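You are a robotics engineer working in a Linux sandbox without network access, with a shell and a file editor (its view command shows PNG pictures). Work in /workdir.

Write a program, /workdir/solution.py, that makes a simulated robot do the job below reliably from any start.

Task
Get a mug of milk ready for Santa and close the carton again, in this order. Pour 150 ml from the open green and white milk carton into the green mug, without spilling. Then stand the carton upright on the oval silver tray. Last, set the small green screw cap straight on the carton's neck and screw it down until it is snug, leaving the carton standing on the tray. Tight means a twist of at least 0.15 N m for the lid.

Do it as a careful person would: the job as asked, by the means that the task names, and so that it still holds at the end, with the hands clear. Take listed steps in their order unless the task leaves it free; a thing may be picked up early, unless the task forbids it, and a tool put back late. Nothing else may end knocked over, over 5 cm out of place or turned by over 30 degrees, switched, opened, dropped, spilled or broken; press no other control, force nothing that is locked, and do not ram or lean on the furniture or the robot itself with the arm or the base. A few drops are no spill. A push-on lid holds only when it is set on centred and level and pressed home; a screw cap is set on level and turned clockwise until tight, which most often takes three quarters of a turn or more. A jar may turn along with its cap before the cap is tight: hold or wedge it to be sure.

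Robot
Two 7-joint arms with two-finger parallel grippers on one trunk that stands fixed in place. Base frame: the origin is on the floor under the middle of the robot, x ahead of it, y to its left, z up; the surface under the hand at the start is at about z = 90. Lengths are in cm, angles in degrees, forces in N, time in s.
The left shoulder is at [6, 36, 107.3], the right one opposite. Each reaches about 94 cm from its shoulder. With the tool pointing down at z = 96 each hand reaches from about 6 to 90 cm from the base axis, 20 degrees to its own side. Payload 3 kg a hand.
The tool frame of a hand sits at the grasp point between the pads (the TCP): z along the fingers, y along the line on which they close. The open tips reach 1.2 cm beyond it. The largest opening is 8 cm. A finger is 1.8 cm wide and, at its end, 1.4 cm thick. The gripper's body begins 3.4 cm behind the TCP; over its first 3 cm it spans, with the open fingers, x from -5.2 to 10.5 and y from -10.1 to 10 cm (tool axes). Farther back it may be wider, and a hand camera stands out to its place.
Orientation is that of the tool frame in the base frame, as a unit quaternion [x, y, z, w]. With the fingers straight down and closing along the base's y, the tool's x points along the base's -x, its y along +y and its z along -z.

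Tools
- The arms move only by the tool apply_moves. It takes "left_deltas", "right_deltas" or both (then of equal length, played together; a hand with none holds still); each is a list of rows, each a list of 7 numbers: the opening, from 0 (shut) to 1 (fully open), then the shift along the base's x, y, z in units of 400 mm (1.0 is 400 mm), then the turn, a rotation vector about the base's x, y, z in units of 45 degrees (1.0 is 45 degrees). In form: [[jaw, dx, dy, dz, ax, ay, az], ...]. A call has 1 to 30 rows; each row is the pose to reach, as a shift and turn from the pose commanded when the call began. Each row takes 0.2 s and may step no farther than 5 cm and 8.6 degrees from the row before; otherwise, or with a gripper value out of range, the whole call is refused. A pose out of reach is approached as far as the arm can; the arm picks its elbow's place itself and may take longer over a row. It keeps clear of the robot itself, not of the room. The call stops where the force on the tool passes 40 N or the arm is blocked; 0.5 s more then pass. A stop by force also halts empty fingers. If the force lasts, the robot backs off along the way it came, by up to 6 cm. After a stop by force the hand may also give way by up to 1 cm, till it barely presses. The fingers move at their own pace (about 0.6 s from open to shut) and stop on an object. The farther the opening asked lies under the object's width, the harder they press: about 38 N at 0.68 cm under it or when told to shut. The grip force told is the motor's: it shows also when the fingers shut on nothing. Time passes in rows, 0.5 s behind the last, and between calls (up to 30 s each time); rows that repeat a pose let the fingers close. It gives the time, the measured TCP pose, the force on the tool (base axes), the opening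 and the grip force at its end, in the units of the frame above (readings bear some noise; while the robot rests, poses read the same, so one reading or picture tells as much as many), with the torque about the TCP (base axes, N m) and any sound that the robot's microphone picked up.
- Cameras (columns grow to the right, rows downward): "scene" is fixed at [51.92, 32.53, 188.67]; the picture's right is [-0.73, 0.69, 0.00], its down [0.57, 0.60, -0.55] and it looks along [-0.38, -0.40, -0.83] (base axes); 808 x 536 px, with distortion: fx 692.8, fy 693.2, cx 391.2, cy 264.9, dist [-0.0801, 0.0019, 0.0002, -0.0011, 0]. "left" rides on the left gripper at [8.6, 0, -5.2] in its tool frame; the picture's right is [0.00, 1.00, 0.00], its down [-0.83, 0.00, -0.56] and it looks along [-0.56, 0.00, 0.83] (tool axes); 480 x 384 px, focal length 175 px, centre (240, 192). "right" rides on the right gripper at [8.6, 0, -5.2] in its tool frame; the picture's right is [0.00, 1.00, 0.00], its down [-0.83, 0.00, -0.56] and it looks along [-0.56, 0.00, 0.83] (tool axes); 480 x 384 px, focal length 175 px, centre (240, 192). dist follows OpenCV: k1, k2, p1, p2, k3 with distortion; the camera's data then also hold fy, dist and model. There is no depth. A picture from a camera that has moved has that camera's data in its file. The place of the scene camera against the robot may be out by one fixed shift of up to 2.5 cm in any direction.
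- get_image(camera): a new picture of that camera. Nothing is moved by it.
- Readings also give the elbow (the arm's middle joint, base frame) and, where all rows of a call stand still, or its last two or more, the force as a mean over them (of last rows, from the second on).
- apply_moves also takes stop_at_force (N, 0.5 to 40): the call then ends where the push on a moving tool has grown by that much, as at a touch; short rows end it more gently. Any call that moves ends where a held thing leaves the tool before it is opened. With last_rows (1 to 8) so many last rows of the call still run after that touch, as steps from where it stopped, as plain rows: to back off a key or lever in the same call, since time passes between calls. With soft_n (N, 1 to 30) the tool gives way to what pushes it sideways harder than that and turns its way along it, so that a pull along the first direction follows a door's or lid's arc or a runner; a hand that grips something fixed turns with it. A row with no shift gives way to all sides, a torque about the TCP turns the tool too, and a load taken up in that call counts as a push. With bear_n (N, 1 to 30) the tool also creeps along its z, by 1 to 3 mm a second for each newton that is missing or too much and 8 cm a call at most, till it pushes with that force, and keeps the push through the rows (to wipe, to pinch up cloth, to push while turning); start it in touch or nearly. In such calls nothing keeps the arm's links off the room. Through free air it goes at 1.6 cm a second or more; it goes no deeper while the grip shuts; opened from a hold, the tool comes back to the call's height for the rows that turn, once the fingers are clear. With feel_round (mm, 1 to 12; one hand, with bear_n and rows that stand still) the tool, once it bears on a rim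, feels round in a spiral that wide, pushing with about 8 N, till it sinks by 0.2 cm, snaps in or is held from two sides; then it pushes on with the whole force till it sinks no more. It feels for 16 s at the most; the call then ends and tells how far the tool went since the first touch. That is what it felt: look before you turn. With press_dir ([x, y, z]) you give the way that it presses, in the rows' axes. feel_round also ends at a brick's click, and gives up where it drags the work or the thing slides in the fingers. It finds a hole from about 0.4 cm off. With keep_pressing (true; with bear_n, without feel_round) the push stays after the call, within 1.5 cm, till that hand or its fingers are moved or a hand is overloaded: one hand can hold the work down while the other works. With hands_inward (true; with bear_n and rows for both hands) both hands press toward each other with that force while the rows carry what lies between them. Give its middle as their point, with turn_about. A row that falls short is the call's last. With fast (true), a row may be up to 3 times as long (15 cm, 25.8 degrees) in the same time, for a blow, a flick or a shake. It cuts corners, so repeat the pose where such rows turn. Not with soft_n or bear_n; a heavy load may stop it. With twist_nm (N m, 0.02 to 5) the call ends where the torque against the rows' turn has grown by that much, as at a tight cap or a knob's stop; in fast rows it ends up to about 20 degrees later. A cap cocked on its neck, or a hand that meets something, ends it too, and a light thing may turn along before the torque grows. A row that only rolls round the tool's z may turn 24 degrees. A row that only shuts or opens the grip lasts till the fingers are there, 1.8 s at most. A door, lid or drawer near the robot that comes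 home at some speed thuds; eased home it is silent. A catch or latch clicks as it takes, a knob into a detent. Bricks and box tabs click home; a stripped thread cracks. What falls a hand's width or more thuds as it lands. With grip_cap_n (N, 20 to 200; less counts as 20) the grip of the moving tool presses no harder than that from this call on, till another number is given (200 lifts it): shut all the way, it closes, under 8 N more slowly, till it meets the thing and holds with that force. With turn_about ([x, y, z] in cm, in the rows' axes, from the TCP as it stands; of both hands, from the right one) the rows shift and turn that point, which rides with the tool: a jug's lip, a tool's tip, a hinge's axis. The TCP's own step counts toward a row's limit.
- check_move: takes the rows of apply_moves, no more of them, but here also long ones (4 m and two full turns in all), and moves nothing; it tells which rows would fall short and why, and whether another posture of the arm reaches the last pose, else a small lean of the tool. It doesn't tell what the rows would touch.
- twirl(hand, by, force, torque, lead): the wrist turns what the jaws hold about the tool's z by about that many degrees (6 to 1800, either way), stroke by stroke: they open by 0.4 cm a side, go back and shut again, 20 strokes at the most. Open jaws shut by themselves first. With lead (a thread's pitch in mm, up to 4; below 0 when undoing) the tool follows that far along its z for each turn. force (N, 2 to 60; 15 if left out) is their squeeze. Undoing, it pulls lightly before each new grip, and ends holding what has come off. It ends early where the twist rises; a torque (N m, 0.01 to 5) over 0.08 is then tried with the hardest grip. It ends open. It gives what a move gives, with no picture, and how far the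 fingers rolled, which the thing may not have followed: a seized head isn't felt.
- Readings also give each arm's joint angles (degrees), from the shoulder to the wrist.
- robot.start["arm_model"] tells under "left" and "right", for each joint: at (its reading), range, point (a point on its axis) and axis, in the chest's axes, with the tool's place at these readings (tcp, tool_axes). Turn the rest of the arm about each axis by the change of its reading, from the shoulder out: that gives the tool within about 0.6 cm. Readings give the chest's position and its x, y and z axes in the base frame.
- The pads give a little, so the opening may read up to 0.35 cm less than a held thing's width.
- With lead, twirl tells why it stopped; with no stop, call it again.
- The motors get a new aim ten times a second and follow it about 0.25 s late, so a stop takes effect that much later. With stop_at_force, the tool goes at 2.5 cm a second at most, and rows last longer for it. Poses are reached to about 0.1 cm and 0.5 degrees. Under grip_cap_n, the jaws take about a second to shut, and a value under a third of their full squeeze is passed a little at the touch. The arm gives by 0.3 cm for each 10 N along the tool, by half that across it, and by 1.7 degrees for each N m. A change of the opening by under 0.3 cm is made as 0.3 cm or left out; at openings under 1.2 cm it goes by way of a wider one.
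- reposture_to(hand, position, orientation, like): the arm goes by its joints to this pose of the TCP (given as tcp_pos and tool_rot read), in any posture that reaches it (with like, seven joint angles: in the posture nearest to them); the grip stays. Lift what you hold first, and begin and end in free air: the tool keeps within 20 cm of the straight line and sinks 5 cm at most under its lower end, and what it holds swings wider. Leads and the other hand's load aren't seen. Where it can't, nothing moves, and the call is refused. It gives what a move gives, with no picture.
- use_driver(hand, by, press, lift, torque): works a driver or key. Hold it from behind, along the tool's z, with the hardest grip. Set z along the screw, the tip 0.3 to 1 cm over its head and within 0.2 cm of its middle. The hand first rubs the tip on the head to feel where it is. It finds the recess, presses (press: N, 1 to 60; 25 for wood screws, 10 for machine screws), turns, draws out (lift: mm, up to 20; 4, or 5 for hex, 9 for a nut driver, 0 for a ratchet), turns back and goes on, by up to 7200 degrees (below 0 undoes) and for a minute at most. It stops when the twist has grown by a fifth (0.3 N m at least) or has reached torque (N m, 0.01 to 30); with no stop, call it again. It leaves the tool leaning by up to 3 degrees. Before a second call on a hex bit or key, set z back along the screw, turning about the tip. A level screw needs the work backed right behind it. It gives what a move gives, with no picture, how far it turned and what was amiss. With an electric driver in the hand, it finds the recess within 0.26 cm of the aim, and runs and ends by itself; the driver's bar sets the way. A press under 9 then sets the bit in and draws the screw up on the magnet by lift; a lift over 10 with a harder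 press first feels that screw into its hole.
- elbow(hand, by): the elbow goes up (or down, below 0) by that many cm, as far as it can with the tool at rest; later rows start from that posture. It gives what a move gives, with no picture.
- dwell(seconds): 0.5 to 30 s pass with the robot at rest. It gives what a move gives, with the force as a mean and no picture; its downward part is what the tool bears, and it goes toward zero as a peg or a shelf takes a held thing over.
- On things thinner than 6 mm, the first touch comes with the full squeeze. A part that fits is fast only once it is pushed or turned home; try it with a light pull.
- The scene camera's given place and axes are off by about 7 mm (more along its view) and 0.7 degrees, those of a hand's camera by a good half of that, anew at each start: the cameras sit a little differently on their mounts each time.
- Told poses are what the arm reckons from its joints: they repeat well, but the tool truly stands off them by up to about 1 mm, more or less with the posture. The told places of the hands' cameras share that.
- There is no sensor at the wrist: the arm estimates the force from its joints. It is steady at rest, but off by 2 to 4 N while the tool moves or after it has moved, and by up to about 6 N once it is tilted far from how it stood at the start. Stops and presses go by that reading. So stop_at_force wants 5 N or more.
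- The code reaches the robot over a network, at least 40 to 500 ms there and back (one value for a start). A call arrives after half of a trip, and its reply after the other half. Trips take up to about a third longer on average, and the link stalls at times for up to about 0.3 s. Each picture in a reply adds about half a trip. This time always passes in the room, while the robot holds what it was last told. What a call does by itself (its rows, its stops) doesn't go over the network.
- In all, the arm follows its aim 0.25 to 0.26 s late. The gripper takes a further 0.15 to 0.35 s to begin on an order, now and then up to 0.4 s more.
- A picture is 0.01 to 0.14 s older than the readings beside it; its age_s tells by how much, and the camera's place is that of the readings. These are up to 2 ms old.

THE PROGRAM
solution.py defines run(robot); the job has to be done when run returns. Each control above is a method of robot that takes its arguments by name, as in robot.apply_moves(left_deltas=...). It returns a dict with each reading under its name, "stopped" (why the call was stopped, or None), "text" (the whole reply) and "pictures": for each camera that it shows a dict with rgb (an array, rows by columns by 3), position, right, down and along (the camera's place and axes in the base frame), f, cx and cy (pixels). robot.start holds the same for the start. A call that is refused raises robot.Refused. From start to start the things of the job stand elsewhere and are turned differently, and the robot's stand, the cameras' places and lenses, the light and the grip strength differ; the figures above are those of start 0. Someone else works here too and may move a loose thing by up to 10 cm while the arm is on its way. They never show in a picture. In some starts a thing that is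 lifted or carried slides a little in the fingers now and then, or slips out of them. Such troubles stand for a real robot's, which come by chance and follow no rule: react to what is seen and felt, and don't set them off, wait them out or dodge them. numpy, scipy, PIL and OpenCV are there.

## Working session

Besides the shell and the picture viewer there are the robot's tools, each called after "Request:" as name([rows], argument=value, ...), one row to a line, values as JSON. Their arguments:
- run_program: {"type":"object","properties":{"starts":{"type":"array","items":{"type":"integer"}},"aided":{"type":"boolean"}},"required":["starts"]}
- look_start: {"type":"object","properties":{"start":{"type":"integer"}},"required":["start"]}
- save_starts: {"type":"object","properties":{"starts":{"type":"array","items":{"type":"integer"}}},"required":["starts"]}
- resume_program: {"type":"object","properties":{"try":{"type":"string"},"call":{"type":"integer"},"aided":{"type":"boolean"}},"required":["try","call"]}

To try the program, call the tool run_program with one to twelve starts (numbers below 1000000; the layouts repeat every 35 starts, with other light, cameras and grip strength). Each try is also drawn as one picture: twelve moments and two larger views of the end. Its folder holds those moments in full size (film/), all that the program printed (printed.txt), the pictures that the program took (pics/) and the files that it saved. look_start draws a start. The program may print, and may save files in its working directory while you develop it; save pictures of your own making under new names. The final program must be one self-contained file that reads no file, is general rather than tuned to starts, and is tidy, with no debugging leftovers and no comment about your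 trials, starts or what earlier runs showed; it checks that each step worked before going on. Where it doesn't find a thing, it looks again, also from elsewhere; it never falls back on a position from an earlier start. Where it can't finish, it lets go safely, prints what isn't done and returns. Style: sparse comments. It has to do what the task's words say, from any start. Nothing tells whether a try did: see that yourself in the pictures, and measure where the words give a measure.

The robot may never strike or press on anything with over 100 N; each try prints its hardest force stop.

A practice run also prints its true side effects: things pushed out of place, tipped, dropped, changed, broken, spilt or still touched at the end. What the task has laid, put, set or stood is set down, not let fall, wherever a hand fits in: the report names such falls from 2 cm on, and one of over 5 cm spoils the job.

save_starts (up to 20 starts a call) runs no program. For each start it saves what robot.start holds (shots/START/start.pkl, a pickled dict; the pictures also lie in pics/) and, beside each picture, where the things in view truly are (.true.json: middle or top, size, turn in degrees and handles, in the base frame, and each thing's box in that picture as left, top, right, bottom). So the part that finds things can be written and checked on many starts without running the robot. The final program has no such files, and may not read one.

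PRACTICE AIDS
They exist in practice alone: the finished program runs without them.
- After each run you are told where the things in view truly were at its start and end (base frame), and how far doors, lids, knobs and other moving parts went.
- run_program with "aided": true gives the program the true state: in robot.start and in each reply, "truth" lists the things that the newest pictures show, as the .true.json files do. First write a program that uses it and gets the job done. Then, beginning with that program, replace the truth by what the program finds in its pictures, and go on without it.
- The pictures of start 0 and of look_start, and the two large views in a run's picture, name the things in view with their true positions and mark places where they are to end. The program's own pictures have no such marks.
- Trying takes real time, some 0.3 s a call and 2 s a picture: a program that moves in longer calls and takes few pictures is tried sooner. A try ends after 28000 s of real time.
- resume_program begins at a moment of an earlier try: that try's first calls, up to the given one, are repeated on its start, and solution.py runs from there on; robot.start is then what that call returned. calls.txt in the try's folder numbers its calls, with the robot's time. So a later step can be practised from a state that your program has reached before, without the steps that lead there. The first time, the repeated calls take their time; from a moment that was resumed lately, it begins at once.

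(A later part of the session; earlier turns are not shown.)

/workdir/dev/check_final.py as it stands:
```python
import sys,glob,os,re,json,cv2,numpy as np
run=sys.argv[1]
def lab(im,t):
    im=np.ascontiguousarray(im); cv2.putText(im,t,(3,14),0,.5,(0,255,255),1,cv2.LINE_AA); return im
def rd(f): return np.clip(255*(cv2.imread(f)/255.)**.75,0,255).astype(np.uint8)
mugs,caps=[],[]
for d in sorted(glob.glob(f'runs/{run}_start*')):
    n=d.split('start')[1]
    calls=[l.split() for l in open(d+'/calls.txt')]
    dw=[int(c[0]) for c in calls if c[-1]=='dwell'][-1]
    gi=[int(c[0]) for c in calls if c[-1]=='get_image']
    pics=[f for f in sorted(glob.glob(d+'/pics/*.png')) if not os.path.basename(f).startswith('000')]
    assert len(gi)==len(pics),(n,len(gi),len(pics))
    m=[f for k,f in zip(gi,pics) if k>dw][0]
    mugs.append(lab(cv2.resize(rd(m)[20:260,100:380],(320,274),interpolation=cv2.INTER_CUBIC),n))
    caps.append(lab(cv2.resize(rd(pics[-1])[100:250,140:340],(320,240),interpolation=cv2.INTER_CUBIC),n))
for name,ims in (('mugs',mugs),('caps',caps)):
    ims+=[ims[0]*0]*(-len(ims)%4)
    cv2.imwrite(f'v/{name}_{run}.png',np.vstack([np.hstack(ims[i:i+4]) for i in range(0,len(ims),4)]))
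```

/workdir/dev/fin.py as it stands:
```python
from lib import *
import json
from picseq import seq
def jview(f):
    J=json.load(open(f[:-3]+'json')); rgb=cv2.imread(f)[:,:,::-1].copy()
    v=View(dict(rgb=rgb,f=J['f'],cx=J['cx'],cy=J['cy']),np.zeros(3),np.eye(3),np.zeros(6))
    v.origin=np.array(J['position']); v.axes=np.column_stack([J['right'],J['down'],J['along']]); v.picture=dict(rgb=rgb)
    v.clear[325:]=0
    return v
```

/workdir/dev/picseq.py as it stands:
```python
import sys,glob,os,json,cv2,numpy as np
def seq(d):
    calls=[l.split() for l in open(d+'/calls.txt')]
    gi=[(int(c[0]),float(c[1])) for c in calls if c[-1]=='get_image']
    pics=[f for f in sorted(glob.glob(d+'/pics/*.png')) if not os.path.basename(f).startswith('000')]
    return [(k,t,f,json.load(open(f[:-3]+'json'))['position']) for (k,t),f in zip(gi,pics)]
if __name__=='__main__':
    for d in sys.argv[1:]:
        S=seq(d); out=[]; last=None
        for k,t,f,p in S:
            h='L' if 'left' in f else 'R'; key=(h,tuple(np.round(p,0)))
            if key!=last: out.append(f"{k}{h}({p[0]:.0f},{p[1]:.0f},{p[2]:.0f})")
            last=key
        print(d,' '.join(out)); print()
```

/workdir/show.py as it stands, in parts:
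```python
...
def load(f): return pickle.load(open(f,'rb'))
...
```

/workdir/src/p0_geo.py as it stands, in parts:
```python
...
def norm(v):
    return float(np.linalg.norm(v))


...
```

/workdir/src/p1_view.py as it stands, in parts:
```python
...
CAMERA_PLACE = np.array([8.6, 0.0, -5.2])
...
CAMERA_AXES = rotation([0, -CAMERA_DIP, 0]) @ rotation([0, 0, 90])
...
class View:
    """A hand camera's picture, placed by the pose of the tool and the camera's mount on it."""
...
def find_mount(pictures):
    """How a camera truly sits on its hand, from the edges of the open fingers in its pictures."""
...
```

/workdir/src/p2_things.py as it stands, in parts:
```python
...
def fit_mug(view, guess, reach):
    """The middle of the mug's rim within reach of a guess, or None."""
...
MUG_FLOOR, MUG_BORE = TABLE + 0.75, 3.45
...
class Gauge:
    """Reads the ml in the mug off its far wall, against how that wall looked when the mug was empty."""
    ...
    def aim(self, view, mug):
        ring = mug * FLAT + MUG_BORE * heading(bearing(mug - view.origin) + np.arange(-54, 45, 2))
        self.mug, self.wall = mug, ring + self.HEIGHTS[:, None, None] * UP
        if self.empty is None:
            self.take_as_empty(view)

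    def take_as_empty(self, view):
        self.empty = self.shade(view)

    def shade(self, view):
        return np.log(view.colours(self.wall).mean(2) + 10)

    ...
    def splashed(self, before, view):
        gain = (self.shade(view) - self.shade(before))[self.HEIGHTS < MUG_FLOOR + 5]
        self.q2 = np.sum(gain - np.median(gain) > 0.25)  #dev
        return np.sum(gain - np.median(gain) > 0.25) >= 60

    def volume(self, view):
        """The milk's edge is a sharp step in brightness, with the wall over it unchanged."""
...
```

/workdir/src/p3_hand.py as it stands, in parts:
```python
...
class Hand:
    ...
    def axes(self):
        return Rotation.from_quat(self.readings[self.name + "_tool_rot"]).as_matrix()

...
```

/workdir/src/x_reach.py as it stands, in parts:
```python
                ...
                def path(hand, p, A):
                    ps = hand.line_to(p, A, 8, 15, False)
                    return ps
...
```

```bash
cd /workdir/dev && cat > rp.py <<'E'
from fin import *
from multiprocessing import Pool
K=np.r_[np.ones(6),0,-np.ones(6)]/6
def oldvol(g,view):
    gain=np.quantile(g.shade(view)-g.empty,0.3,axis=1); step=np.correlate(gain,K)
    over=np.correlate(np.pad(step,(0,23)),np.r_[np.zeros(8),np.ones(16)]/16); score=step-2*np.maximum(over,0)
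    return 0 if score.max()<.08 else max(g.HEIGHTS[6+score.argmax()]-MUG_FLOOR,0)*np.pi*MUG_BORE**2
def work(d):
    cv2.setNumThreads(1)
    calls=[l.split() for l in open(d+'/calls.txt')]
    dw=[int(c[0]) for c in calls if c[-1]=='dwell']
    if not dw: return d
    S=[s for s in seq(d) if 'right' in s[2] and abs(s[3][2]-111)<2]
    last=[s for s in S if s[0]>dw[-1]][0]
    S=[s for s in S if s[0]<=last[0] and norm(np.array(s[3])-last[3])<.4]
    vs=[jview(s[2]) for s in S]; v=vs[0]
    mug=fit_mug(v,v.origin,12)
    if mug is None: return d+' no mug'
    g=Gauge(); g.aim(v,mug)
    first=next(k for k in range(1,len(vs)) if g.splashed(vs[k-1],vs[k]))+1
    g.take_as_empty(vs[first-2])
    return d+f' dwells {len(dw)} period {np.median(np.diff([s[1] for s in S[first:]])):.1f}\n new '+' '.join(f'{g.volume(v):.0f}' for v in vs[first:])+'\n old '+' '.join(f'{oldvol(g,v):.0f}' for v in vs[first:])
if __name__=='__main__':
    with Pool(2) as p: print('\n'.join(p.map(work,sorted(glob.glob(f'/workdir/runs/{sys.argv[1]}_start*')))))
E
python3 rp.py 080
```

```text
/workdir/runs/080_start1068 no mug
/workdir/runs/080_start1069 no mug
/workdir/runs/080_start1070 dwells 1 period 1.3
 new 6 6 15 24 26 34 39 41 47 62 69 80 86 90 97 108 114 120 125 138 148 150
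 old 0 4 13 22 22 34 39 37 49 60 65 80 86 92 97 107 112 116 125 136 146 146
/workdir/runs/080_start1071 no mug
/workdir/runs/080_start1072 no mug
/workdir/runs/080_start1073 no mug
/workdir/runs/080_start1074 no mug
/workdir/runs/080_start1075 dwells 1 period 1.0
 new 0 0 15 19 26 24 30 30 37 37 54 54 62 71 75 79 79 86 93 99 108 107 112 116 127 133 140 142 144 146
 old 0 0 13 19 24 26 28 32 39 39 52 56 62 71 75 71 77 88 92 99 105 107 114 116 127 129 136 142 144 146
/workdir/runs/080_start1076 no mug
/workdir/runs/080_start1077 no mug
/workdir/runs/080_start1078 dwells 1 period 1.0
 new 21 17 15 24 28 34 43 47 54 56 65 73 77 88 93 93 103 105 112 123 131 133 136 142 140 140 148 150 148
 old 11 21 21 26 26 30 47 45 56 52 67 67 75 82 93 93 101 105 114 122 127 133 133 140 140 140 150 153 150
/workdir/runs/080_start1079 dwells 1 period 1.8
 new 0 19 9 19 30 28 34 45 50 77 75 88 103 108 116 129 142 148 148
 old 0 0 7 19 32 28 37 45 49 75 71 92 101 112 118 125 140 146 150
```

```bash
cd /workdir/dev && cat >> fin.py <<'E'
def jpic(f):
    J=json.load(open(f[:-3]+'json')); return dict(rgb=cv2.imread(f)[:,:,::-1].copy(),f=J['f'],cx=J['cx'],cy=J['cy']),J
def mount_of(d,h):
    fs=[d+f'/pics/000_{h}.png']+[s[2] for s in seq(d) if h in s[2]][:2]
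    return find_mount([jpic(f)[0] for f in fs if os.path.exists(f)])
def mview(f,mount,opening=8):
    P,J=jpic(f); C=np.column_stack([J['right'],J['down'],J['along']]); axes=Rotation.from_matrix(C@CAMERA_AXES.T).as_matrix()
    v=View(P,np.array(J['position'])-axes@CAMERA_PLACE,axes,mount,opening); v.picture=P; return v
E
sed -i 's/vs=\[jview(s\[2\]) for s in S\]/M=mount_of(d,"right"); vs=[mview(s[2],M) for s in S]/; s/fit_mug(v,v.origin,12)/fit_mug(v,v.origin+8.5*unit(v.axes[:,2]*FLAT),6)/' rp.py; python3 rp.py 080
```

```text
/workdir/runs/080_start1068 dwells 1 period 1.3
 new 7 13 24 30 37 39 56 60 67 69 77 86 90 99 105 114 125 131 138 146 146 144
 old 0 11 21 28 34 37 49 60 62 67 75 80 90 99 107 112 120 129 138 142 148 146
/workdir/runs/080_start1069 dwells 1 period 1.7
 new 7 17 26 28 32 34 50 50 62 79 93 103 112 122 127 142 150 148
 old 9 24 22 32 36 47 50 58 62 80 93 107 112 118 127 140 146 150
/workdir/runs/080_start1070 dwells 1 period 1.3
 new 6 6 15 24 26 36 39 43 47 62 69 80 88 90 97 110 114 120 125 142 150 150
 old 0 2 13 21 21 34 39 37 49 60 64 80 86 92 97 108 112 118 125 138 148 148
/workdir/runs/080_start1071 dwells 1 period 1.2
 new 2 13 17 26 30 34 37 47 49 65 71 84 90 93 101 108 116 125 138 140 144 150 144
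 old 4 15 19 22 30 32 36 45 50 64 69 84 90 95 101 110 118 123 138 140 140 144 144
/workdir/runs/080_start1072 dwells 1 period 0.9
 new 0 11 15 19 26 32 32 37 43 50 54 62 73 69 82 82 88 92 101 103 108 118 120 129 127 138 140 138 148 150 150
 old 0 17 22 22 30 36 34 43 43 52 58 64 75 71 82 80 92 97 101 103 110 118 120 129 125 138 138 138 148 150 150
/workdir/runs/080_start1073 dwells 1 period 1.0
 new 0 4 4 0 7 7 17 24 24 30 39 41 47 56 64 62 71 73 82 90 90 95 107 107 118 122 129 135 135 142 146 146 144
 old 0 6 4 4 13 15 17 26 30 32 41 45 47 62 65 73 73 77 84 90 86 101 108 108 116 123 127 133 135 138 144 144 144
/workdir/runs/080_start1074 dwells 1 period 1.0
 new 6 26 28 34 45 43 41 45 54 52 62 71 79 80 93 103 105 110 116 129 125 133 135 142 142 148 148
 old 9 30 26 36 39 45 43 45 50 54 62 77 84 82 93 107 108 110 120 133 122 131 133 140 140 148 148
/workdir/runs/080_start1075 dwells 1 period 1.0
 new 0 0 9 13 21 19 24 26 36 34 50 50 60 69 71 77 75 84 88 95 105 105 110 112 125 131 138 140 142 146
 old 0 0 9 15 19 22 24 28 36 36 47 52 56 67 71 67 73 84 88 97 103 103 112 112 125 127 135 140 142 144
/workdir/runs/080_start1076 dwells 1 period 1.0
 new 0 7 15 19 19 19 21 26 26 37 41 45 52 60 60 71 79 80 93 86 97 108 112 116 123 129 142 138 150 148
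 old 0 11 17 19 19 21 26 28 30 36 41 45 60 64 62 73 80 82 93 90 101 105 114 120 125 127 136 138 148 148
/workdir/runs/080_start1077 dwells 1 period 1.3
 new 0 11 22 26 32 37 41 60 62 73 73 84 90 101 112 110 116 125 138 148 150
 old 0 9 19 24 30 36 41 54 62 71 73 82 90 99 110 112 118 123 136 144 148
/workdir/runs/080_start1078 dwells 1 period 1.0
 new 17 15 11 21 22 30 39 43 52 52 62 71 69 84 90 93 101 103 110 122 129 131 136 140 138 138 148 150 146
 old 7 17 17 22 22 26 43 41 52 49 65 65 73 80 90 92 101 103 112 120 125 131 131 138 138 138 148 151 148
/workdir/runs/080_start1079 dwells 1 period 1.8
 new 0 17 11 21 32 28 36 47 50 75 79 92 107 112 118 131 142 151 150
 old 0 0 7 19 32 30 39 47 49 79 73 93 103 114 120 127 142 148 151
```

```bash
cd /workdir && cat src/x_weigh.py; grep -l -i "weigh" runs/*/printed.txt | head -20; grep -h -i "weigh" runs/*/printed.txt | cut -c1-200 | tail -40
```

```text
def _weigh(robot):
    j = Job(robot); R, L = j.right, j.left
    j.fetch_carton()
    j.bring_to_mug()
    j.take_up_watch()
    near = j.watch[0]; R.move(*near); R.move(*RIGHT_REST); j.watch = None
    j.tilt_to(0)
    m = j.mug * FLAT; h = 50; ax = pointing_level(h) @ rotation([0, 8, 0]); 
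    if ax[2, 2] > 0: ax = pointing_level(h) @ rotation([0, -8, 0])
    def repo(p, A, **k): R.note(robot.reposture_to(hand='right', position=[float(x) for x in p], orientation=Rotation.from_matrix(A).as_quat().tolist(), **k)); print(j.readings['right_joint angles'], j.readings['right_elbow'])
    q0 = j.readings['right_joint angles']
    repo(np.array([30, -14, 130.]), ax)
    R.move(m - 10 * heading(h) + 118 * UP, ax)
    R.move(m - 8 * heading(h) + 97.5 * UP); R.look()
    R.move(m - 1.0 * heading(h) + 97.2 * UP, step=.7); R.look()
    R.grip(0); print('grip', R.opening)
    R.move(R.place + .8 * UP, step=.4); R.look()
    j.tilt_to(FIRST_TILT); j.tilt_to(70)
    def F(s):
        r = robot.dwell(seconds=s); R.note(r); return np.array(r['right_mean force'])
    total = 0; j.tilt_to(80); series = []
    while total < 1.15 and j.tilt < 104:
        j.tilt_to(tilt_keeping(kept_at(j.tilt) - 65), swing=3); t0 = j.readings['time']
        S = []
        for d in [.5] * 8 + [1] * 6 + [2] * 3:
            f = F(d); S.append((j.readings['time'] - t0 - d / 2, *f))
        S = np.array(S); series.append((j.tilt, S)); gain = S[0, 3] - S[-1, 3]
        if gain > .12 or total: total += gain
        print(round(j.tilt, 1), round(gain, 2), S[-1, 1:3] - S[0, 1:3]); R.look()
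    pickle.dump(series, open('series.pkl', 'wb'))
    j.stop_milk()
    R.move(R.place - .8 * UP, step=.2); R.grip(8)
    j.leave_mug()
    R.move(m - 8 * heading(h) + 97.5 * UP, step=1)
    R.move(m - 10 * heading(h) + 118 * UP)
    R.move(np.array([30, -14, 130.]))
    repo(*RIGHT_REST, like=q0)
    j.take_up_watch()
    for _ in range(3):
        F(3); print('gauge', j.gauge.volume(j.look_into_mug()), j.gauge.q)
def run(robot): _weigh(_Spy(robot))
runs/048_start22/printed.txt
runs/048_start8/printed.txt
runs/049_start8/printed.txt
runs/050_start43/printed.txt
    def run(robot): _weigh(_Spy(robot))
  File "solution.py", line 1431, in _weigh
    def run(robot): _weigh(_Spy(robot))
  File "solution.py", line 1437, in _weigh
weight [-0.21 -0.57 -0.8 ] [-0.21 -0.62 -0.74]
weight [-0.15 -0.36 -1.77] [-0.06 -0.3  -1.78]
    def run(robot): _weigh(_Spy(robot))
  File "solution.py", line 1431, in _weigh
```

Request:
run_program(starts=[1080,1081,1082,1083,1084,1085,1086,1087,1088,1089,1090,1091])

```text
start 1080: the program ran to its end; ended at 242 s after 209 calls; force stops 0; side effects: none; picture: runs/081_start1080/film.png
truly, at the start (base frame, cm): milk carton middle [31.6, -14.9, 101.6], turned -47.0 degrees; mug middle [33.2, 3.2, 94.7], turned -7.0 degrees; silver tray middle [32.4, -43.8, 91.7], turned -80.0 degrees; table lamp middle [34.9, -64.8, 107.5], turned -90.0 degrees; berry sprig middle [45.9, -18.5, 92.7], turned -80.0 degrees; fir garland middle [63.2, -50.2, 103.3], turned -90.0 degrees
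truly, at the end (base frame, cm): milk carton middle [32.0, -41.2, 103.6], turned -11.0 degrees; mug middle [33.2, 3.2, 94.7], turned -7.0 degrees; silver tray middle [32.4, -43.8, 91.7], turned -80.0 degrees; lid middle [32.0, -41.2, 115.0], turned -41.0 degrees; berry sprig middle [45.9, -18.5, 92.7], turned -80.0 degrees; table lamp middle [34.9, -64.8, 107.5], turned -90.0 degrees; left sideboard drawer middle [47.2, -3.6, 76.1], slid to 0.0 (shut 0.0, open 34.0)
truly, parts that move: left sideboard drawer slides from 0 (shut) to 340 (open) mm: 0 at the start, 0 to 0 on the way, 0 at the end; wide sideboard drawer slides from 0 (shut) to 340 (open) mm: 0 at the start, 0 to 0 on the way, 0 at the end
The mug holds about 148 ml.
Done.

start 1081: the program ran to its end; ended at 242 s after 205 calls; force stops 0; side effects: none; picture: runs/081_start1081/film.png
truly, at the start (base frame, cm): milk carton middle [30.2, -6.4, 101.6], turned 0.0 degrees; mug middle [33.7, 8.7, 94.7], turned -74.0 degrees; silver tray middle [27.4, -38.8, 91.7], turned -80.0 degrees; fir garland middle [58.2, -45.2, 103.3], turned -90.0 degrees; table lamp middle [29.9, -59.8, 107.5], turned -90.0 degrees; berry sprig middle [40.9, -13.5, 92.7], turned -80.0 degrees
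truly, at the end (base frame, cm): milk carton middle [27.1, -36.2, 103.6], turned -9.0 degrees; mug middle [33.7, 8.7, 94.7], turned -74.0 degrees; silver tray middle [27.4, -38.8, 91.7], turned -80.0 degrees; lid middle [27.1, -36.2, 115.0], turned -40.0 degrees; berry sprig middle [40.9, -13.5, 92.7], turned -80.0 degrees; table lamp middle [29.9, -59.8, 107.5], turned -90.0 degrees; left sideboard drawer middle [42.2, 1.4, 76.1], slid to 0.0 (shut 0.0, open 34.0)
truly, parts that move: left sideboard drawer slides from 0 (shut) to 340 (open) mm: 0 at the start, 0 to 0 on the way, 0 at the end
The mug holds about 150 ml.
Done.

start 1082: the program ran to its end; ended at 293 s after 205 calls; force stops 0; side effects: none; picture: runs/081_start1082/film.png
truly, at the start (base frame, cm): milk carton middle [26.8, -5.6, 101.6], turned 106.0 degrees; mug middle [26.8, 10.3, 94.7], turned 76.0 degrees; silver tray middle [27.4, -43.8, 91.7], turned -80.0 degrees; fir garland middle [58.2, -50.2, 103.3], turned -90.0 degrees; table lamp middle [29.9, -64.8, 107.5], turned -90.0 degrees
truly, at the end (base frame, cm): milk carton middle [27.0, -41.8, 103.6], turned 80.0 degrees; mug middle [26.8, 10.3, 94.7], turned 76.0 degrees; silver tray middle [27.4, -43.8, 91.7], turned -80.0 degrees; lid middle [27.0, -41.8, 115.0], turned -39.0 degrees; berry sprig middle [40.9, -18.5, 92.7], turned -80.0 degrees; table lamp middle [29.9, -64.8, 107.5], turned -90.0 degrees; left sideboard drawer middle [42.2, -3.6, 76.1], slid to 0.0 (shut 0.0, open 34.0)
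truly, parts that move: left sideboard drawer slides from 0 (shut) to 340 (open) mm: 0 at the start, 0 to 0 on the way, 0 at the end; wide sideboard drawer slides from 0 (shut) to 340 (open) mm: 0 at the start, 0 to 0 on the way, 0 at the end
The mug holds about 146 ml.
Done.

start 1083: the program ran to its end; ended at 291 s after 203 calls; force stops 0; side effects: none; picture: runs/081_start1083/film.png
truly, at the start (base frame, cm): milk carton middle [26.5, -9.1, 101.6], turned 23.0 degrees; mug middle [26.1, 8.8, 94.7], turned 23.0 degrees; silver tray middle [27.4, -38.8, 91.7], turned -80.0 degrees; table lamp middle [29.9, -59.8, 107.5], turned -90.0 degrees; fir garland middle [58.2, -45.2, 103.3], turned -90.0 degrees; berry sprig middle [40.9, -13.5, 92.7], turned -80.0 degrees; lid middle [26.0, -18.0, 90.5], turned -90.0 degrees
truly, at the end (base frame, cm): milk carton middle [26.7, -36.5, 103.6], turned 80.0 degrees; mug middle [26.1, 8.8, 94.7], turned 23.0 degrees; silver tray middle [27.4, -38.8, 91.7], turned -80.0 degrees; lid middle [26.7, -36.5, 115.1], turned -54.0 degrees; berry sprig middle [40.9, -13.5, 92.7], turned -80.0 degrees; table lamp middle [29.9, -59.8, 107.5], turned -90.0 degrees; left sideboard drawer middle [42.2, 1.4, 76.1], slid to 0.0 (shut 0.0, open 34.0)
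truly, parts that move: left sideboard drawer slides from 0 (shut) to 340 (open) mm: 0 at the start, 0 to 0 on the way, 0 at the end
The mug holds about 148 ml.
Done.

start 1084: the program ran to its end; ended at 239 s after 195 calls; force stops 0; side effects: none; picture: runs/081_start1084/film.png
truly, at the start (base frame, cm): milk carton middle [30.0, -8.0, 101.6], turned -90.0 degrees; mug middle [28.7, 10.4, 94.7], turned -43.0 degrees; silver tray middle [27.4, -38.8, 91.7], turned -80.0 degrees; table lamp middle [29.9, -59.8, 107.5], turned -90.0 degrees; berry sprig middle [40.9, -13.5, 92.7], turned -80.0 degrees
truly, at the end (base frame, cm): milk carton middle [27.0, -36.7, 103.6], turned -100.0 degrees; mug middle [28.7, 10.4, 94.7], turned -43.0 degrees; silver tray middle [27.4, -38.8, 91.7], turned -80.0 degrees; lid middle [27.0, -36.7, 115.0], turned -40.0 degrees; berry sprig middle [40.9, -13.5, 92.7], turned -80.0 degrees; table lamp middle [29.9, -59.8, 107.5], turned -90.0 degrees; left sideboard drawer middle [42.2, 1.4, 76.1], slid to 0.0 (shut 0.0, open 34.0)
truly, parts that move: left sideboard drawer slides from 0 (shut) to 340 (open) mm: 0 at the start, 0 to 0 on the way, 0 at the end; wide sideboard drawer slides from 0 (shut) to 340 (open) mm: 0 at the start, 0 to 0 on the way, 0 at the end
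The mug holds about 146 ml.
Done.

start 1085: the program ran to its end; ended at 309 s after 216 calls; force stops 0; side effects: none; picture: runs/081_start1085/film.png
truly, at the start (base frame, cm): milk carton middle [29.7, -10.9, 101.6], turned 177.0 degrees; mug middle [25.9, 17.8, 94.7], turned 55.0 degrees; silver tray middle [27.4, -38.8, 91.7], turned -80.0 degrees; table lamp middle [29.9, -59.8, 107.5], turned -90.0 degrees; berry sprig middle [40.9, -13.5, 92.7], turned -80.0 degrees
truly, at the end (base frame, cm): milk carton middle [27.4, -36.0, 103.6], turned 170.0 degrees; mug middle [25.9, 17.8, 94.7], turned 55.0 degrees; silver tray middle [27.4, -38.8, 91.7], turned -80.0 degrees; lid middle [27.4, -36.0, 115.0], turned -72.0 degrees; berry sprig middle [40.9, -13.5, 92.7], turned -80.0 degrees; table lamp middle [29.9, -59.8, 107.5], turned -90.0 degrees; left sideboard drawer middle [42.2, 1.4, 76.1], slid to 0.0 (shut 0.0, open 34.0)
truly, parts that move: left sideboard drawer slides from 0 (shut) to 340 (open) mm: 0 at the start, 0 to 0 on the way, 0 at the end; wide sideboard drawer slides from 0 (shut) to 340 (open) mm: 0 at the start, 0 to 0 on the way, 0 at the end
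The mug holds about 155 ml.
Done.

start 1086: the program ran to its end; ended at 284 s after 177 calls; force stops 0; side effects: none; picture: runs/081_start1086/film.png
truly, at the start (base frame, cm): milk carton middle [34.2, -10.2, 101.6], turned -178.0 degrees; mug middle [32.9, 6.2, 94.7], turned -98.0 degrees; silver tray middle [32.4, -43.8, 91.7], turned -80.0 degrees; table lamp middle [34.9, -64.8, 107.5], turned -90.0 degrees; berry sprig middle [45.9, -18.5, 92.7], turned -80.0 degrees; fir garland middle [63.2, -50.2, 103.3], turned -90.0 degrees
truly, at the end (base frame, cm): milk carton middle [32.0, -41.0, 103.6], turned 170.0 degrees; mug middle [32.9, 6.2, 94.7], turned -98.0 degrees; silver tray middle [32.4, -43.8, 91.7], turned -80.0 degrees; lid middle [32.0, -41.0, 115.1], turned -39.0 degrees; berry sprig middle [45.9, -18.5, 92.7], turned -80.0 degrees; table lamp middle [34.9, -64.8, 107.5], turned -90.0 degrees; left sideboard drawer middle [47.2, -3.6, 76.1], slid to 0.0 (shut 0.0, open 34.0)
truly, parts that move: left sideboard drawer slides from 0 (shut) to 340 (open) mm: 0 at the start, 0 to 0 on the way, 0 at the end
The mug holds about 148 ml.
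Done.

start 1087: the program ran to its end; ended at 262 s after 232 calls; force stops 0; side effects: none; picture: runs/081_start1087/film.png
truly, at the start (base frame, cm): milk carton middle [29.0, -1.3, 101.6], turned -6.0 degrees; mug middle [29.0, 16.4, 94.7], turned 119.0 degrees; silver tray middle [27.4, -38.8, 91.7], turned -80.0 degrees; table lamp middle [29.9, -59.8, 107.5], turned -90.0 degrees; fir garland middle [58.2, -45.2, 103.3], turned -90.0 degrees; berry sprig middle [40.9, -13.5, 92.7], turned -80.0 degrees
truly, at the end (base frame, cm): milk carton middle [26.8, -36.7, 103.6], turned -9.0 degrees; mug middle [36.8, 15.0, 94.7], turned 118.0 degrees; silver tray middle [27.4, -38.8, 91.7], turned -80.0 degrees; lid middle [26.8, -36.7, 115.1], turned -54.0 degrees; berry sprig middle [40.9, -13.5, 92.7], turned -80.0 degrees; table lamp middle [29.9, -59.8, 107.5], turned -90.0 degrees; left sideboard drawer middle [42.2, 1.4, 76.1], slid to 0.0 (shut 0.0, open 34.0)
truly, parts that move: left sideboard drawer slides from 0 (shut) to 340 (open) mm: 0 at the start, 0 to 0 on the way, 0 at the end; wide sideboard drawer slides from 0 (shut) to 340 (open) mm: 0 at the start, 0 to 0 on the way, 0 at the end
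The mug holds about 148 ml.
Done.

start 1088: the program ran to its end; ended at 262 s after 211 calls; force stops 0; side effects: none; picture: runs/081_start1088/film.png
truly, at the start (base frame, cm): milk carton middle [27.2, -7.6, 101.6], turned 101.0 degrees; mug middle [27.2, 13.1, 94.7], turned 39.0 degrees; silver tray middle [27.4, -38.8, 91.7], turned -80.0 degrees; table lamp middle [29.9, -59.8, 107.5], turned -90.0 degrees; fir garland middle [58.2, -45.2, 103.3], turned -90.0 degrees; berry sprig middle [40.9, -13.5, 92.7], turned -80.0 degrees; lid middle [26.0, -18.0, 90.5], turned -90.0 degrees
truly, at the end (base frame, cm): milk carton middle [27.1, -36.4, 103.6], turned 80.0 degrees; silver tray middle [27.4, -38.8, 91.7], turned -80.0 degrees; lid middle [27.1, -36.4, 115.0], turned -40.0 degrees; berry sprig middle [40.9, -13.5, 92.7], turned -80.0 degrees; table lamp middle [29.9, -59.8, 107.5], turned -90.0 degrees; left sideboard drawer middle [42.2, 1.4, 76.1], slid to 0.0 (shut 0.0, open 34.0)
truly, parts that move: left sideboard drawer slides from 0 (shut) to 340 (open) mm: 0 at the start, 0 to 0 on the way, 0 at the end
The mug holds about 150 ml.
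Done.

start 1089: the program ran to its end; ended at 270 s after 191 calls; force stops 0; side effects: none; picture: runs/081_start1089/film.png
truly, at the start (base frame, cm): milk carton middle [27.9, -7.6, 101.6], turned -14.0 degrees; mug middle [24.9, 11.6, 94.7], turned 84.0 degrees; silver tray middle [27.4, -38.8, 91.7], turned -80.0 degrees; table lamp middle [29.9, -59.8, 107.5], turned -90.0 degrees; fir garland middle [58.2, -45.2, 103.3], turned -90.0 degrees
truly, at the end (base frame, cm): milk carton middle [26.9, -36.0, 103.6], turned -10.0 degrees; mug middle [24.9, 11.6, 94.7], turned 84.0 degrees; silver tray middle [27.4, -38.8, 91.7], turned -80.0 degrees; lid middle [26.9, -36.0, 115.0], turned -41.0 degrees; berry sprig middle [40.9, -13.5, 92.7], turned -80.0 degrees; table lamp middle [29.9, -59.8, 107.5], turned -90.0 degrees; left sideboard drawer middle [42.2, 1.4, 76.1], slid to 0.0 (shut 0.0, open 34.0)
truly, parts that move: left sideboard drawer slides from 0 (shut) to 340 (open) mm: 0 at the start, 0 to 0 on the way, 0 at the end
The mug holds about 148 ml.
Done.

start 1090: the program ran to its end; ended at 279 s after 179 calls; force stops 0; side effects: none; picture: runs/081_start1090/film.png
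truly, at the start (base frame, cm): milk carton middle [28.8, -7.2, 101.6], turned 51.0 degrees; mug middle [31.7, 12.7, 94.7], turned -103.0 degrees; silver tray middle [27.4, -38.8, 91.7], turned -80.0 degrees; table lamp middle [29.9, -59.8, 107.5], turned -90.0 degrees; fir garland middle [58.2, -45.2, 103.3], turned -90.0 degrees; berry sprig middle [40.9, -13.5, 92.7], turned -80.0 degrees
truly, at the end (base frame, cm): milk carton middle [26.9, -36.7, 103.6], turned 80.0 degrees; mug middle [31.7, 12.7, 94.7], turned -103.0 degrees; silver tray middle [27.4, -38.8, 91.7], turned -80.0 degrees; lid middle [26.9, -36.7, 115.1], turned -39.0 degrees; berry sprig middle [40.9, -13.5, 92.7], turned -80.0 degrees; table lamp middle [29.9, -59.8, 107.5], turned -90.0 degrees; left sideboard drawer middle [42.2, 1.4, 76.1], slid to 0.0 (shut 0.0, open 34.0)
truly, parts that move: left sideboard drawer slides from 0 (shut) to 340 (open) mm: 0 at the start, 0 to 0 on the way, 0 at the end
The mug holds about 148 ml.
Done.

start 1091: the program ran to its end; ended at 332 s after 211 calls; force stops 0; side effects: none; picture: runs/081_start1091/film.png
truly, at the start (base frame, cm): milk carton middle [35.6, 10.3, 101.6], turned 108.0 degrees; mug middle [34.1, 23.7, 94.7], turned 108.0 degrees; silver tray middle [27.4, -33.8, 91.7], turned -80.0 degrees; berry sprig middle [40.9, -8.5, 92.7], turned -80.0 degrees; fir garland middle [58.2, -40.2, 103.3], turned -90.0 degrees
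truly, at the end (base frame, cm): milk carton middle [27.0, -31.8, 103.6], turned 80.0 degrees; mug middle [27.2, 21.5, 94.7], turned 113.0 degrees; silver tray middle [27.4, -33.8, 91.7], turned -80.0 degrees; lid middle [27.0, -31.8, 115.0], turned -40.0 degrees; berry sprig middle [40.9, -8.5, 92.7], turned -80.0 degrees; table lamp middle [29.9, -54.8, 107.5], turned -90.0 degrees; left sideboard drawer middle [42.2, 6.4, 76.1], slid to 0.0 (shut 0.0, open 34.0)
truly, parts that move: left sideboard drawer slides from 0 (shut) to 340 (open) mm: 0 at the start, 0 to 0 on the way, 0 at the end; wide sideboard drawer slides from 0 (shut) to 340 (open) mm: 0 at the start, 0 to 0 on the way, 0 at the end
The mug holds about 148 ml.
Done.
```

```bash
cd /workdir && sed -i 's/\[100:250,140:340\]/[60:210,140:340]/' dev/check_final.py && python3 dev/check_final.py 081; cat > dev/events.py <<'E'
import sys,glob,numpy as np
from picseq import seq
for d in sorted(glob.glob(f'/workdir/runs/{sys.argv[1]}_start*')):
    S=seq(d); calls=[l.split() for l in open(d+'/calls.txt')]
    R=[s for s in S if 'right' in s[2]]
    picks=sum(1 for s in R if s[3][2]<100.5)
    moved=sum(1 for s in R if abs(s[3][2]-136)<.7)
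    L=[s for s in S if 'left' in s[2]]
    first_r=next((s[0] for s in R if s[3][2]<128),999)
    Ls=[s for s in L if s[0]<first_r]
    low=sum(1 for s in Ls if 115.5<s[3][2]<118.5)
    surveys=sum(1 for s in Ls if s[3][2]>139)
    print(d.split('start')[1],'cap picks',picks,'mug refound',moved,'carton lifts',low,'surveys',surveys,'twirls',sum(c[-1]=='twirl' for c in calls),'dwells',sum(c[-1]=='dwell' for c in calls))
E
cd dev; python3 events.py 080; python3 events.py 081; cd ..; grep -h "gauge\|^[0-9.]* [0-9.-]* \[" runs/05[0-5]_start*/printed.txt | cut -c1-80 | head -40
```

```text
1068 cap picks 1 mug refound 0 carton lifts 1 surveys 1 twirls 1 dwells 1
1069 cap picks 1 mug refound 0 carton lifts 2 surveys 1 twirls 1 dwells 1
1070 cap picks 3 mug refound 0 carton lifts 1 surveys 1 twirls 1 dwells 1
1071 cap picks 1 mug refound 0 carton lifts 1 surveys 1 twirls 1 dwells 1
1072 cap picks 2 mug refound 1 carton lifts 1 surveys 1 twirls 1 dwells 1
1073 cap picks 1 mug refound 0 carton lifts 1 surveys 1 twirls 1 dwells 1
1074 cap picks 1 mug refound 0 carton lifts 1 surveys 1 twirls 1 dwells 1
1075 cap picks 1 mug refound 0 carton lifts 1 surveys 1 twirls 2 dwells 1
1076 cap picks 1 mug refound 0 carton lifts 1 surveys 1 twirls 1 dwells 1
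1077 cap picks 1 mug refound 0 carton lifts 1 surveys 1 twirls 1 dwells 1
1078 cap picks 1 mug refound 0 carton lifts 1 surveys 1 twirls 1 dwells 1
1079 cap picks 1 mug refound 0 carton lifts 1 surveys 1 twirls 1 dwells 1
1080 cap picks 1 mug refound 0 carton lifts 1 surveys 1 twirls 1 dwells 1
1081 cap picks 1 mug refound 0 carton lifts 1 surveys 1 twirls 1 dwells 1
1082 cap picks 1 mug refound 0 carton lifts 1 surveys 1 twirls 1 dwells 1
1083 cap picks 1 mug refound 0 carton lifts 1 surveys 1 twirls 1 dwells 1
1084 cap picks 1 mug refound 0 carton lifts 1 surveys 1 twirls 1 dwells 1
1085 cap picks 2 mug refound 0 carton lifts 1 surveys 1 twirls 1 dwells 1
1086 cap picks 1 mug refound 0 carton lifts 1 surveys 1 twirls 1 dwells 1
1087 cap picks 1 mug refound 1 carton lifts 1 surveys 1 twirls 1 dwells 1
1088 cap picks 1 mug refound 0 carton lifts 1 surveys 1 twirls 1 dwells 1
1089 cap picks 1 mug refound 0 carton lifts 1 surveys 1 twirls 2 dwells 1
1090 cap picks 1 mug refound 0 carton lifts 1 surveys 1 twirls 1 dwells 1
1091 cap picks 1 mug refound 1 carton lifts 1 surveys 1 twirls 1 dwells 1
82.0 -0.06 [ 0.11 -0.02]
84.0 0.12 [-0.06 -0.01]
86.1 -0.03 [0.07 0.05]
88.2 0.04 [-0.02  0.07]
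90.2 -0.04 [ 0.08 -0.02]
92.3 0.29 [0.14 0.06]
94.3 0.5 [-0.07 -0.08]
96.4 0.49 [ 0.03 -0.08]
gauge 145.8319455814644 0.4113776694672803
gauge 147.7015859094319 0.3805620184478661
gauge 145.8319455814644 0.39815162681043154
82.0 0.04 [0.07 0.04]
84.0 -0.01 [ 0.04 -0.13]
86.1 -0.03 [-0.02 -0.05]
88.2 0.13 [-0.06  0.04]
90.2 0.28 [0.   0.13]
92.3 0.44 [0.05 0.06]
94.3 0.35 [0.02 0.01]
gauge 119.65698098991913 0.35474532035489875
gauge 117.7873406619516 0.35201794871439546
gauge 119.65698098991913 0.3528603343293071
82.0 0.0 [-0.12 -0.05]
84.0 0.0 [-0.07  0.08]
86.1 -0.04 [ 0.07 -0.02]
88.2 -0.11 [0.03 0.01]
90.2 0.09 [-0.08 -0.01]
92.3 0.51 [ 0.08 -0.04]
94.3 0.49 [-0.02 -0.02]
96.4 0.76 [-0.05 -0.02]
gauge 196.31223443658746 0.3272632313892246
gauge 196.31223443658746 0.3431168807049592
gauge 196.31223443658746 0.33396257553249586
```

View /workdir/v/mugs_081.png

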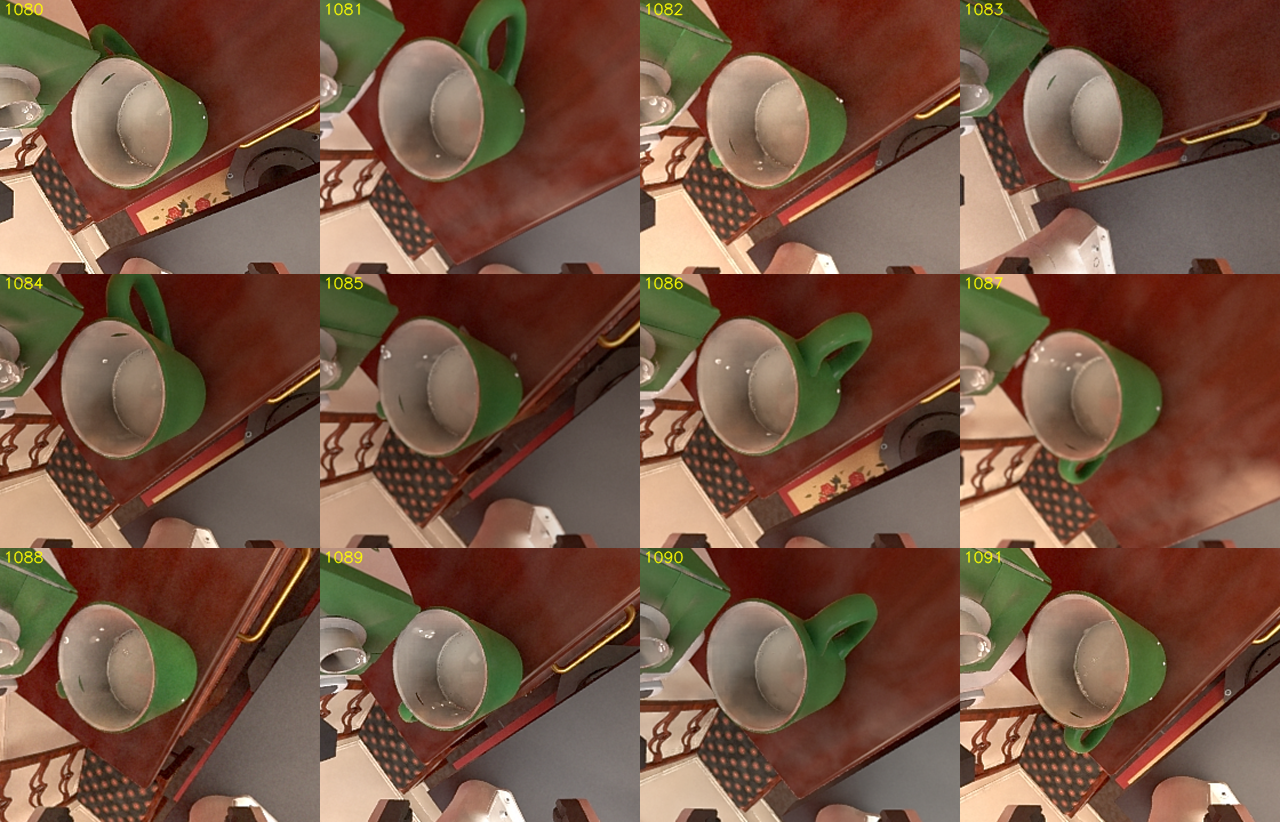

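View /workdir/v/caps_081.png

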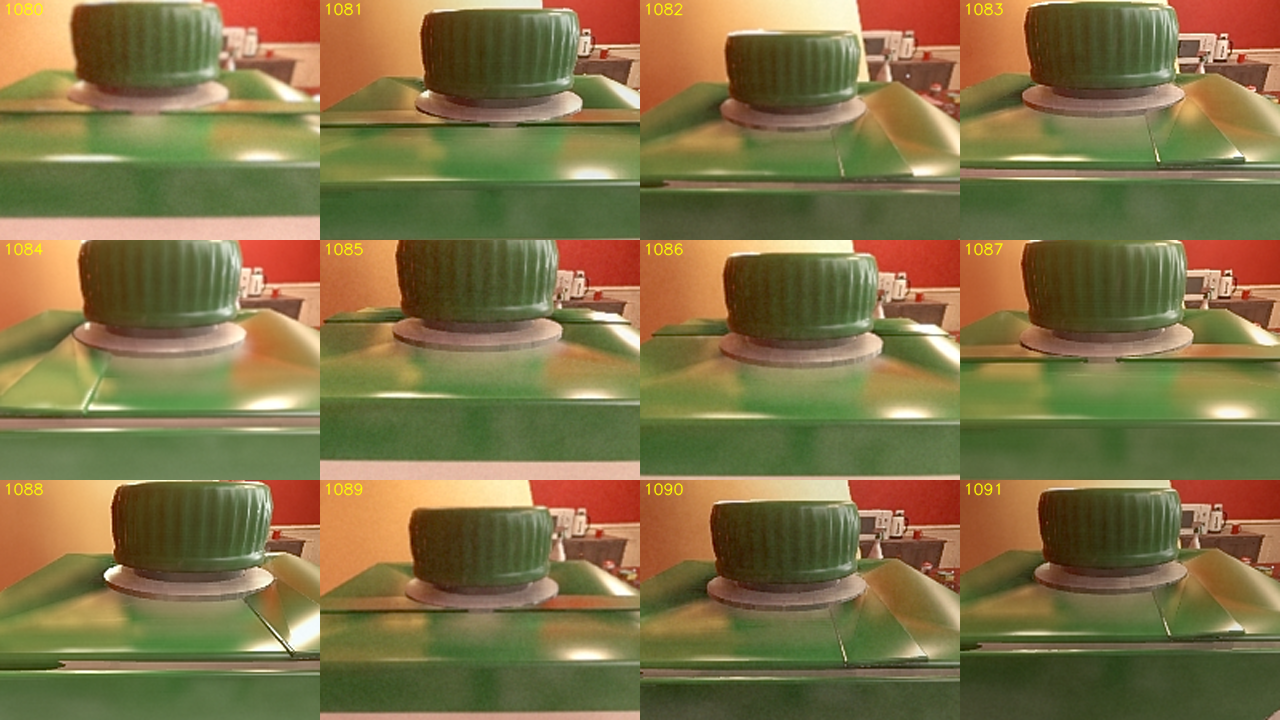

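```bash
cd /workdir && ls runs/*/series.pkl; python3 - <<'E'
import pickle,glob,numpy as np,re
np.set_printoptions(precision=2,suppress=True,linewidth=200)
for f in sorted(glob.glob('runs/*/series.pkl')):
    S=pickle.load(open(f,'rb')); print(f, re.findall(r'gauge ([0-9.]+)',open(f.replace('series.pkl','printed.txt')).read())[:1])
    for tilt,s in S[-5:]:
        print(round(tilt,1), s[0,3].round(2), s[:,3]-s[0,3])
print(S[-1][1][:,0])
E
```

```text
runs/050_start3/series.pkl
runs/050_start78/series.pkl
runs/050_start8/series.pkl
runs/050_start3/series.pkl ['145.8319455814644']
88.2 -1.2 [ 0.   -0.02 -0.02 -0.02 -0.03 -0.04 -0.02  0.01 -0.01  0.    0.   -0.04 -0.02  0.   -0.04 -0.01 -0.04]
90.2 -1.28 [ 0.    0.01 -0.03 -0.02  0.    0.    0.04  0.02  0.01  0.03  0.04  0.04  0.03  0.03  0.02  0.03  0.04]
92.3 -0.99 [ 0.   -0.07 -0.11 -0.13 -0.19 -0.21 -0.22 -0.23 -0.25 -0.26 -0.3  -0.32 -0.32 -0.3  -0.29 -0.29 -0.29]
94.3 -0.93 [ 0.   -0.08 -0.19 -0.23 -0.25 -0.29 -0.3  -0.31 -0.37 -0.43 -0.41 -0.42 -0.47 -0.51 -0.51 -0.52 -0.5 ]
96.4 -1.65 [ 0.   -0.13 -0.17 -0.22 -0.29 -0.31 -0.33 -0.37 -0.39 -0.4  -0.44 -0.46 -0.46 -0.46 -0.49 -0.5  -0.49]
runs/050_start78/series.pkl ['119.65698098991913']
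86.1 -7.04 [0.   0.01 0.   0.02 0.03 0.03 0.02 0.02 0.04 0.05 0.04 0.03 0.01 0.02 0.05 0.04 0.03]
88.2 -6.91 [ 0.   -0.02 -0.02 -0.03 -0.03 -0.03 -0.04 -0.03 -0.01 -0.03 -0.05 -0.07 -0.1  -0.12 -0.11 -0.13 -0.13]
90.2 -7.0 [ 0.   -0.02 -0.02 -0.04 -0.04 -0.06 -0.07 -0.07 -0.1  -0.11 -0.14 -0.14 -0.16 -0.18 -0.21 -0.27 -0.28]
92.3 -7.12 [ 0.   -0.07 -0.11 -0.15 -0.18 -0.2  -0.21 -0.24 -0.26 -0.3  -0.34 -0.32 -0.33 -0.35 -0.39 -0.42 -0.44]
94.3 -7.66 [ 0.   -0.07 -0.12 -0.15 -0.21 -0.24 -0.3  -0.31 -0.32 -0.34 -0.37 -0.37 -0.37 -0.34 -0.33 -0.34 -0.35]
runs/050_start8/series.pkl ['196.31223443658746']
88.2 -2.34 [ 0.   -0.02  0.    0.01  0.02  0.02  0.02  0.01  0.02  0.    0.02  0.04  0.05  0.06  0.09  0.12  0.11]
90.2 -2.18 [ 0.   -0.01 -0.01 -0.04 -0.06 -0.07 -0.08 -0.08 -0.08 -0.06 -0.04 -0.07 -0.08 -0.09 -0.1  -0.1  -0.09]
92.3 -2.33 [ 0.   -0.09 -0.15 -0.2  -0.23 -0.26 -0.32 -0.34 -0.36 -0.41 -0.42 -0.43 -0.43 -0.45 -0.46 -0.5  -0.51]
94.3 -3.2 [ 0.   -0.09 -0.13 -0.16 -0.24 -0.25 -0.25 -0.28 -0.29 -0.33 -0.35 -0.38 -0.4  -0.44 -0.46 -0.47 -0.49]
96.4 -3.81 [ 0.   -0.14 -0.22 -0.29 -0.36 -0.43 -0.45 -0.48 -0.53 -0.56 -0.61 -0.62 -0.65 -0.7  -0.73 -0.75 -0.76]
[ 0.85  1.85  2.95  4.05  5.05  6.15  7.25  8.35  9.6  11.2  12.8  14.3  15.9  17.5  19.6  22.1  24.7 ]
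```

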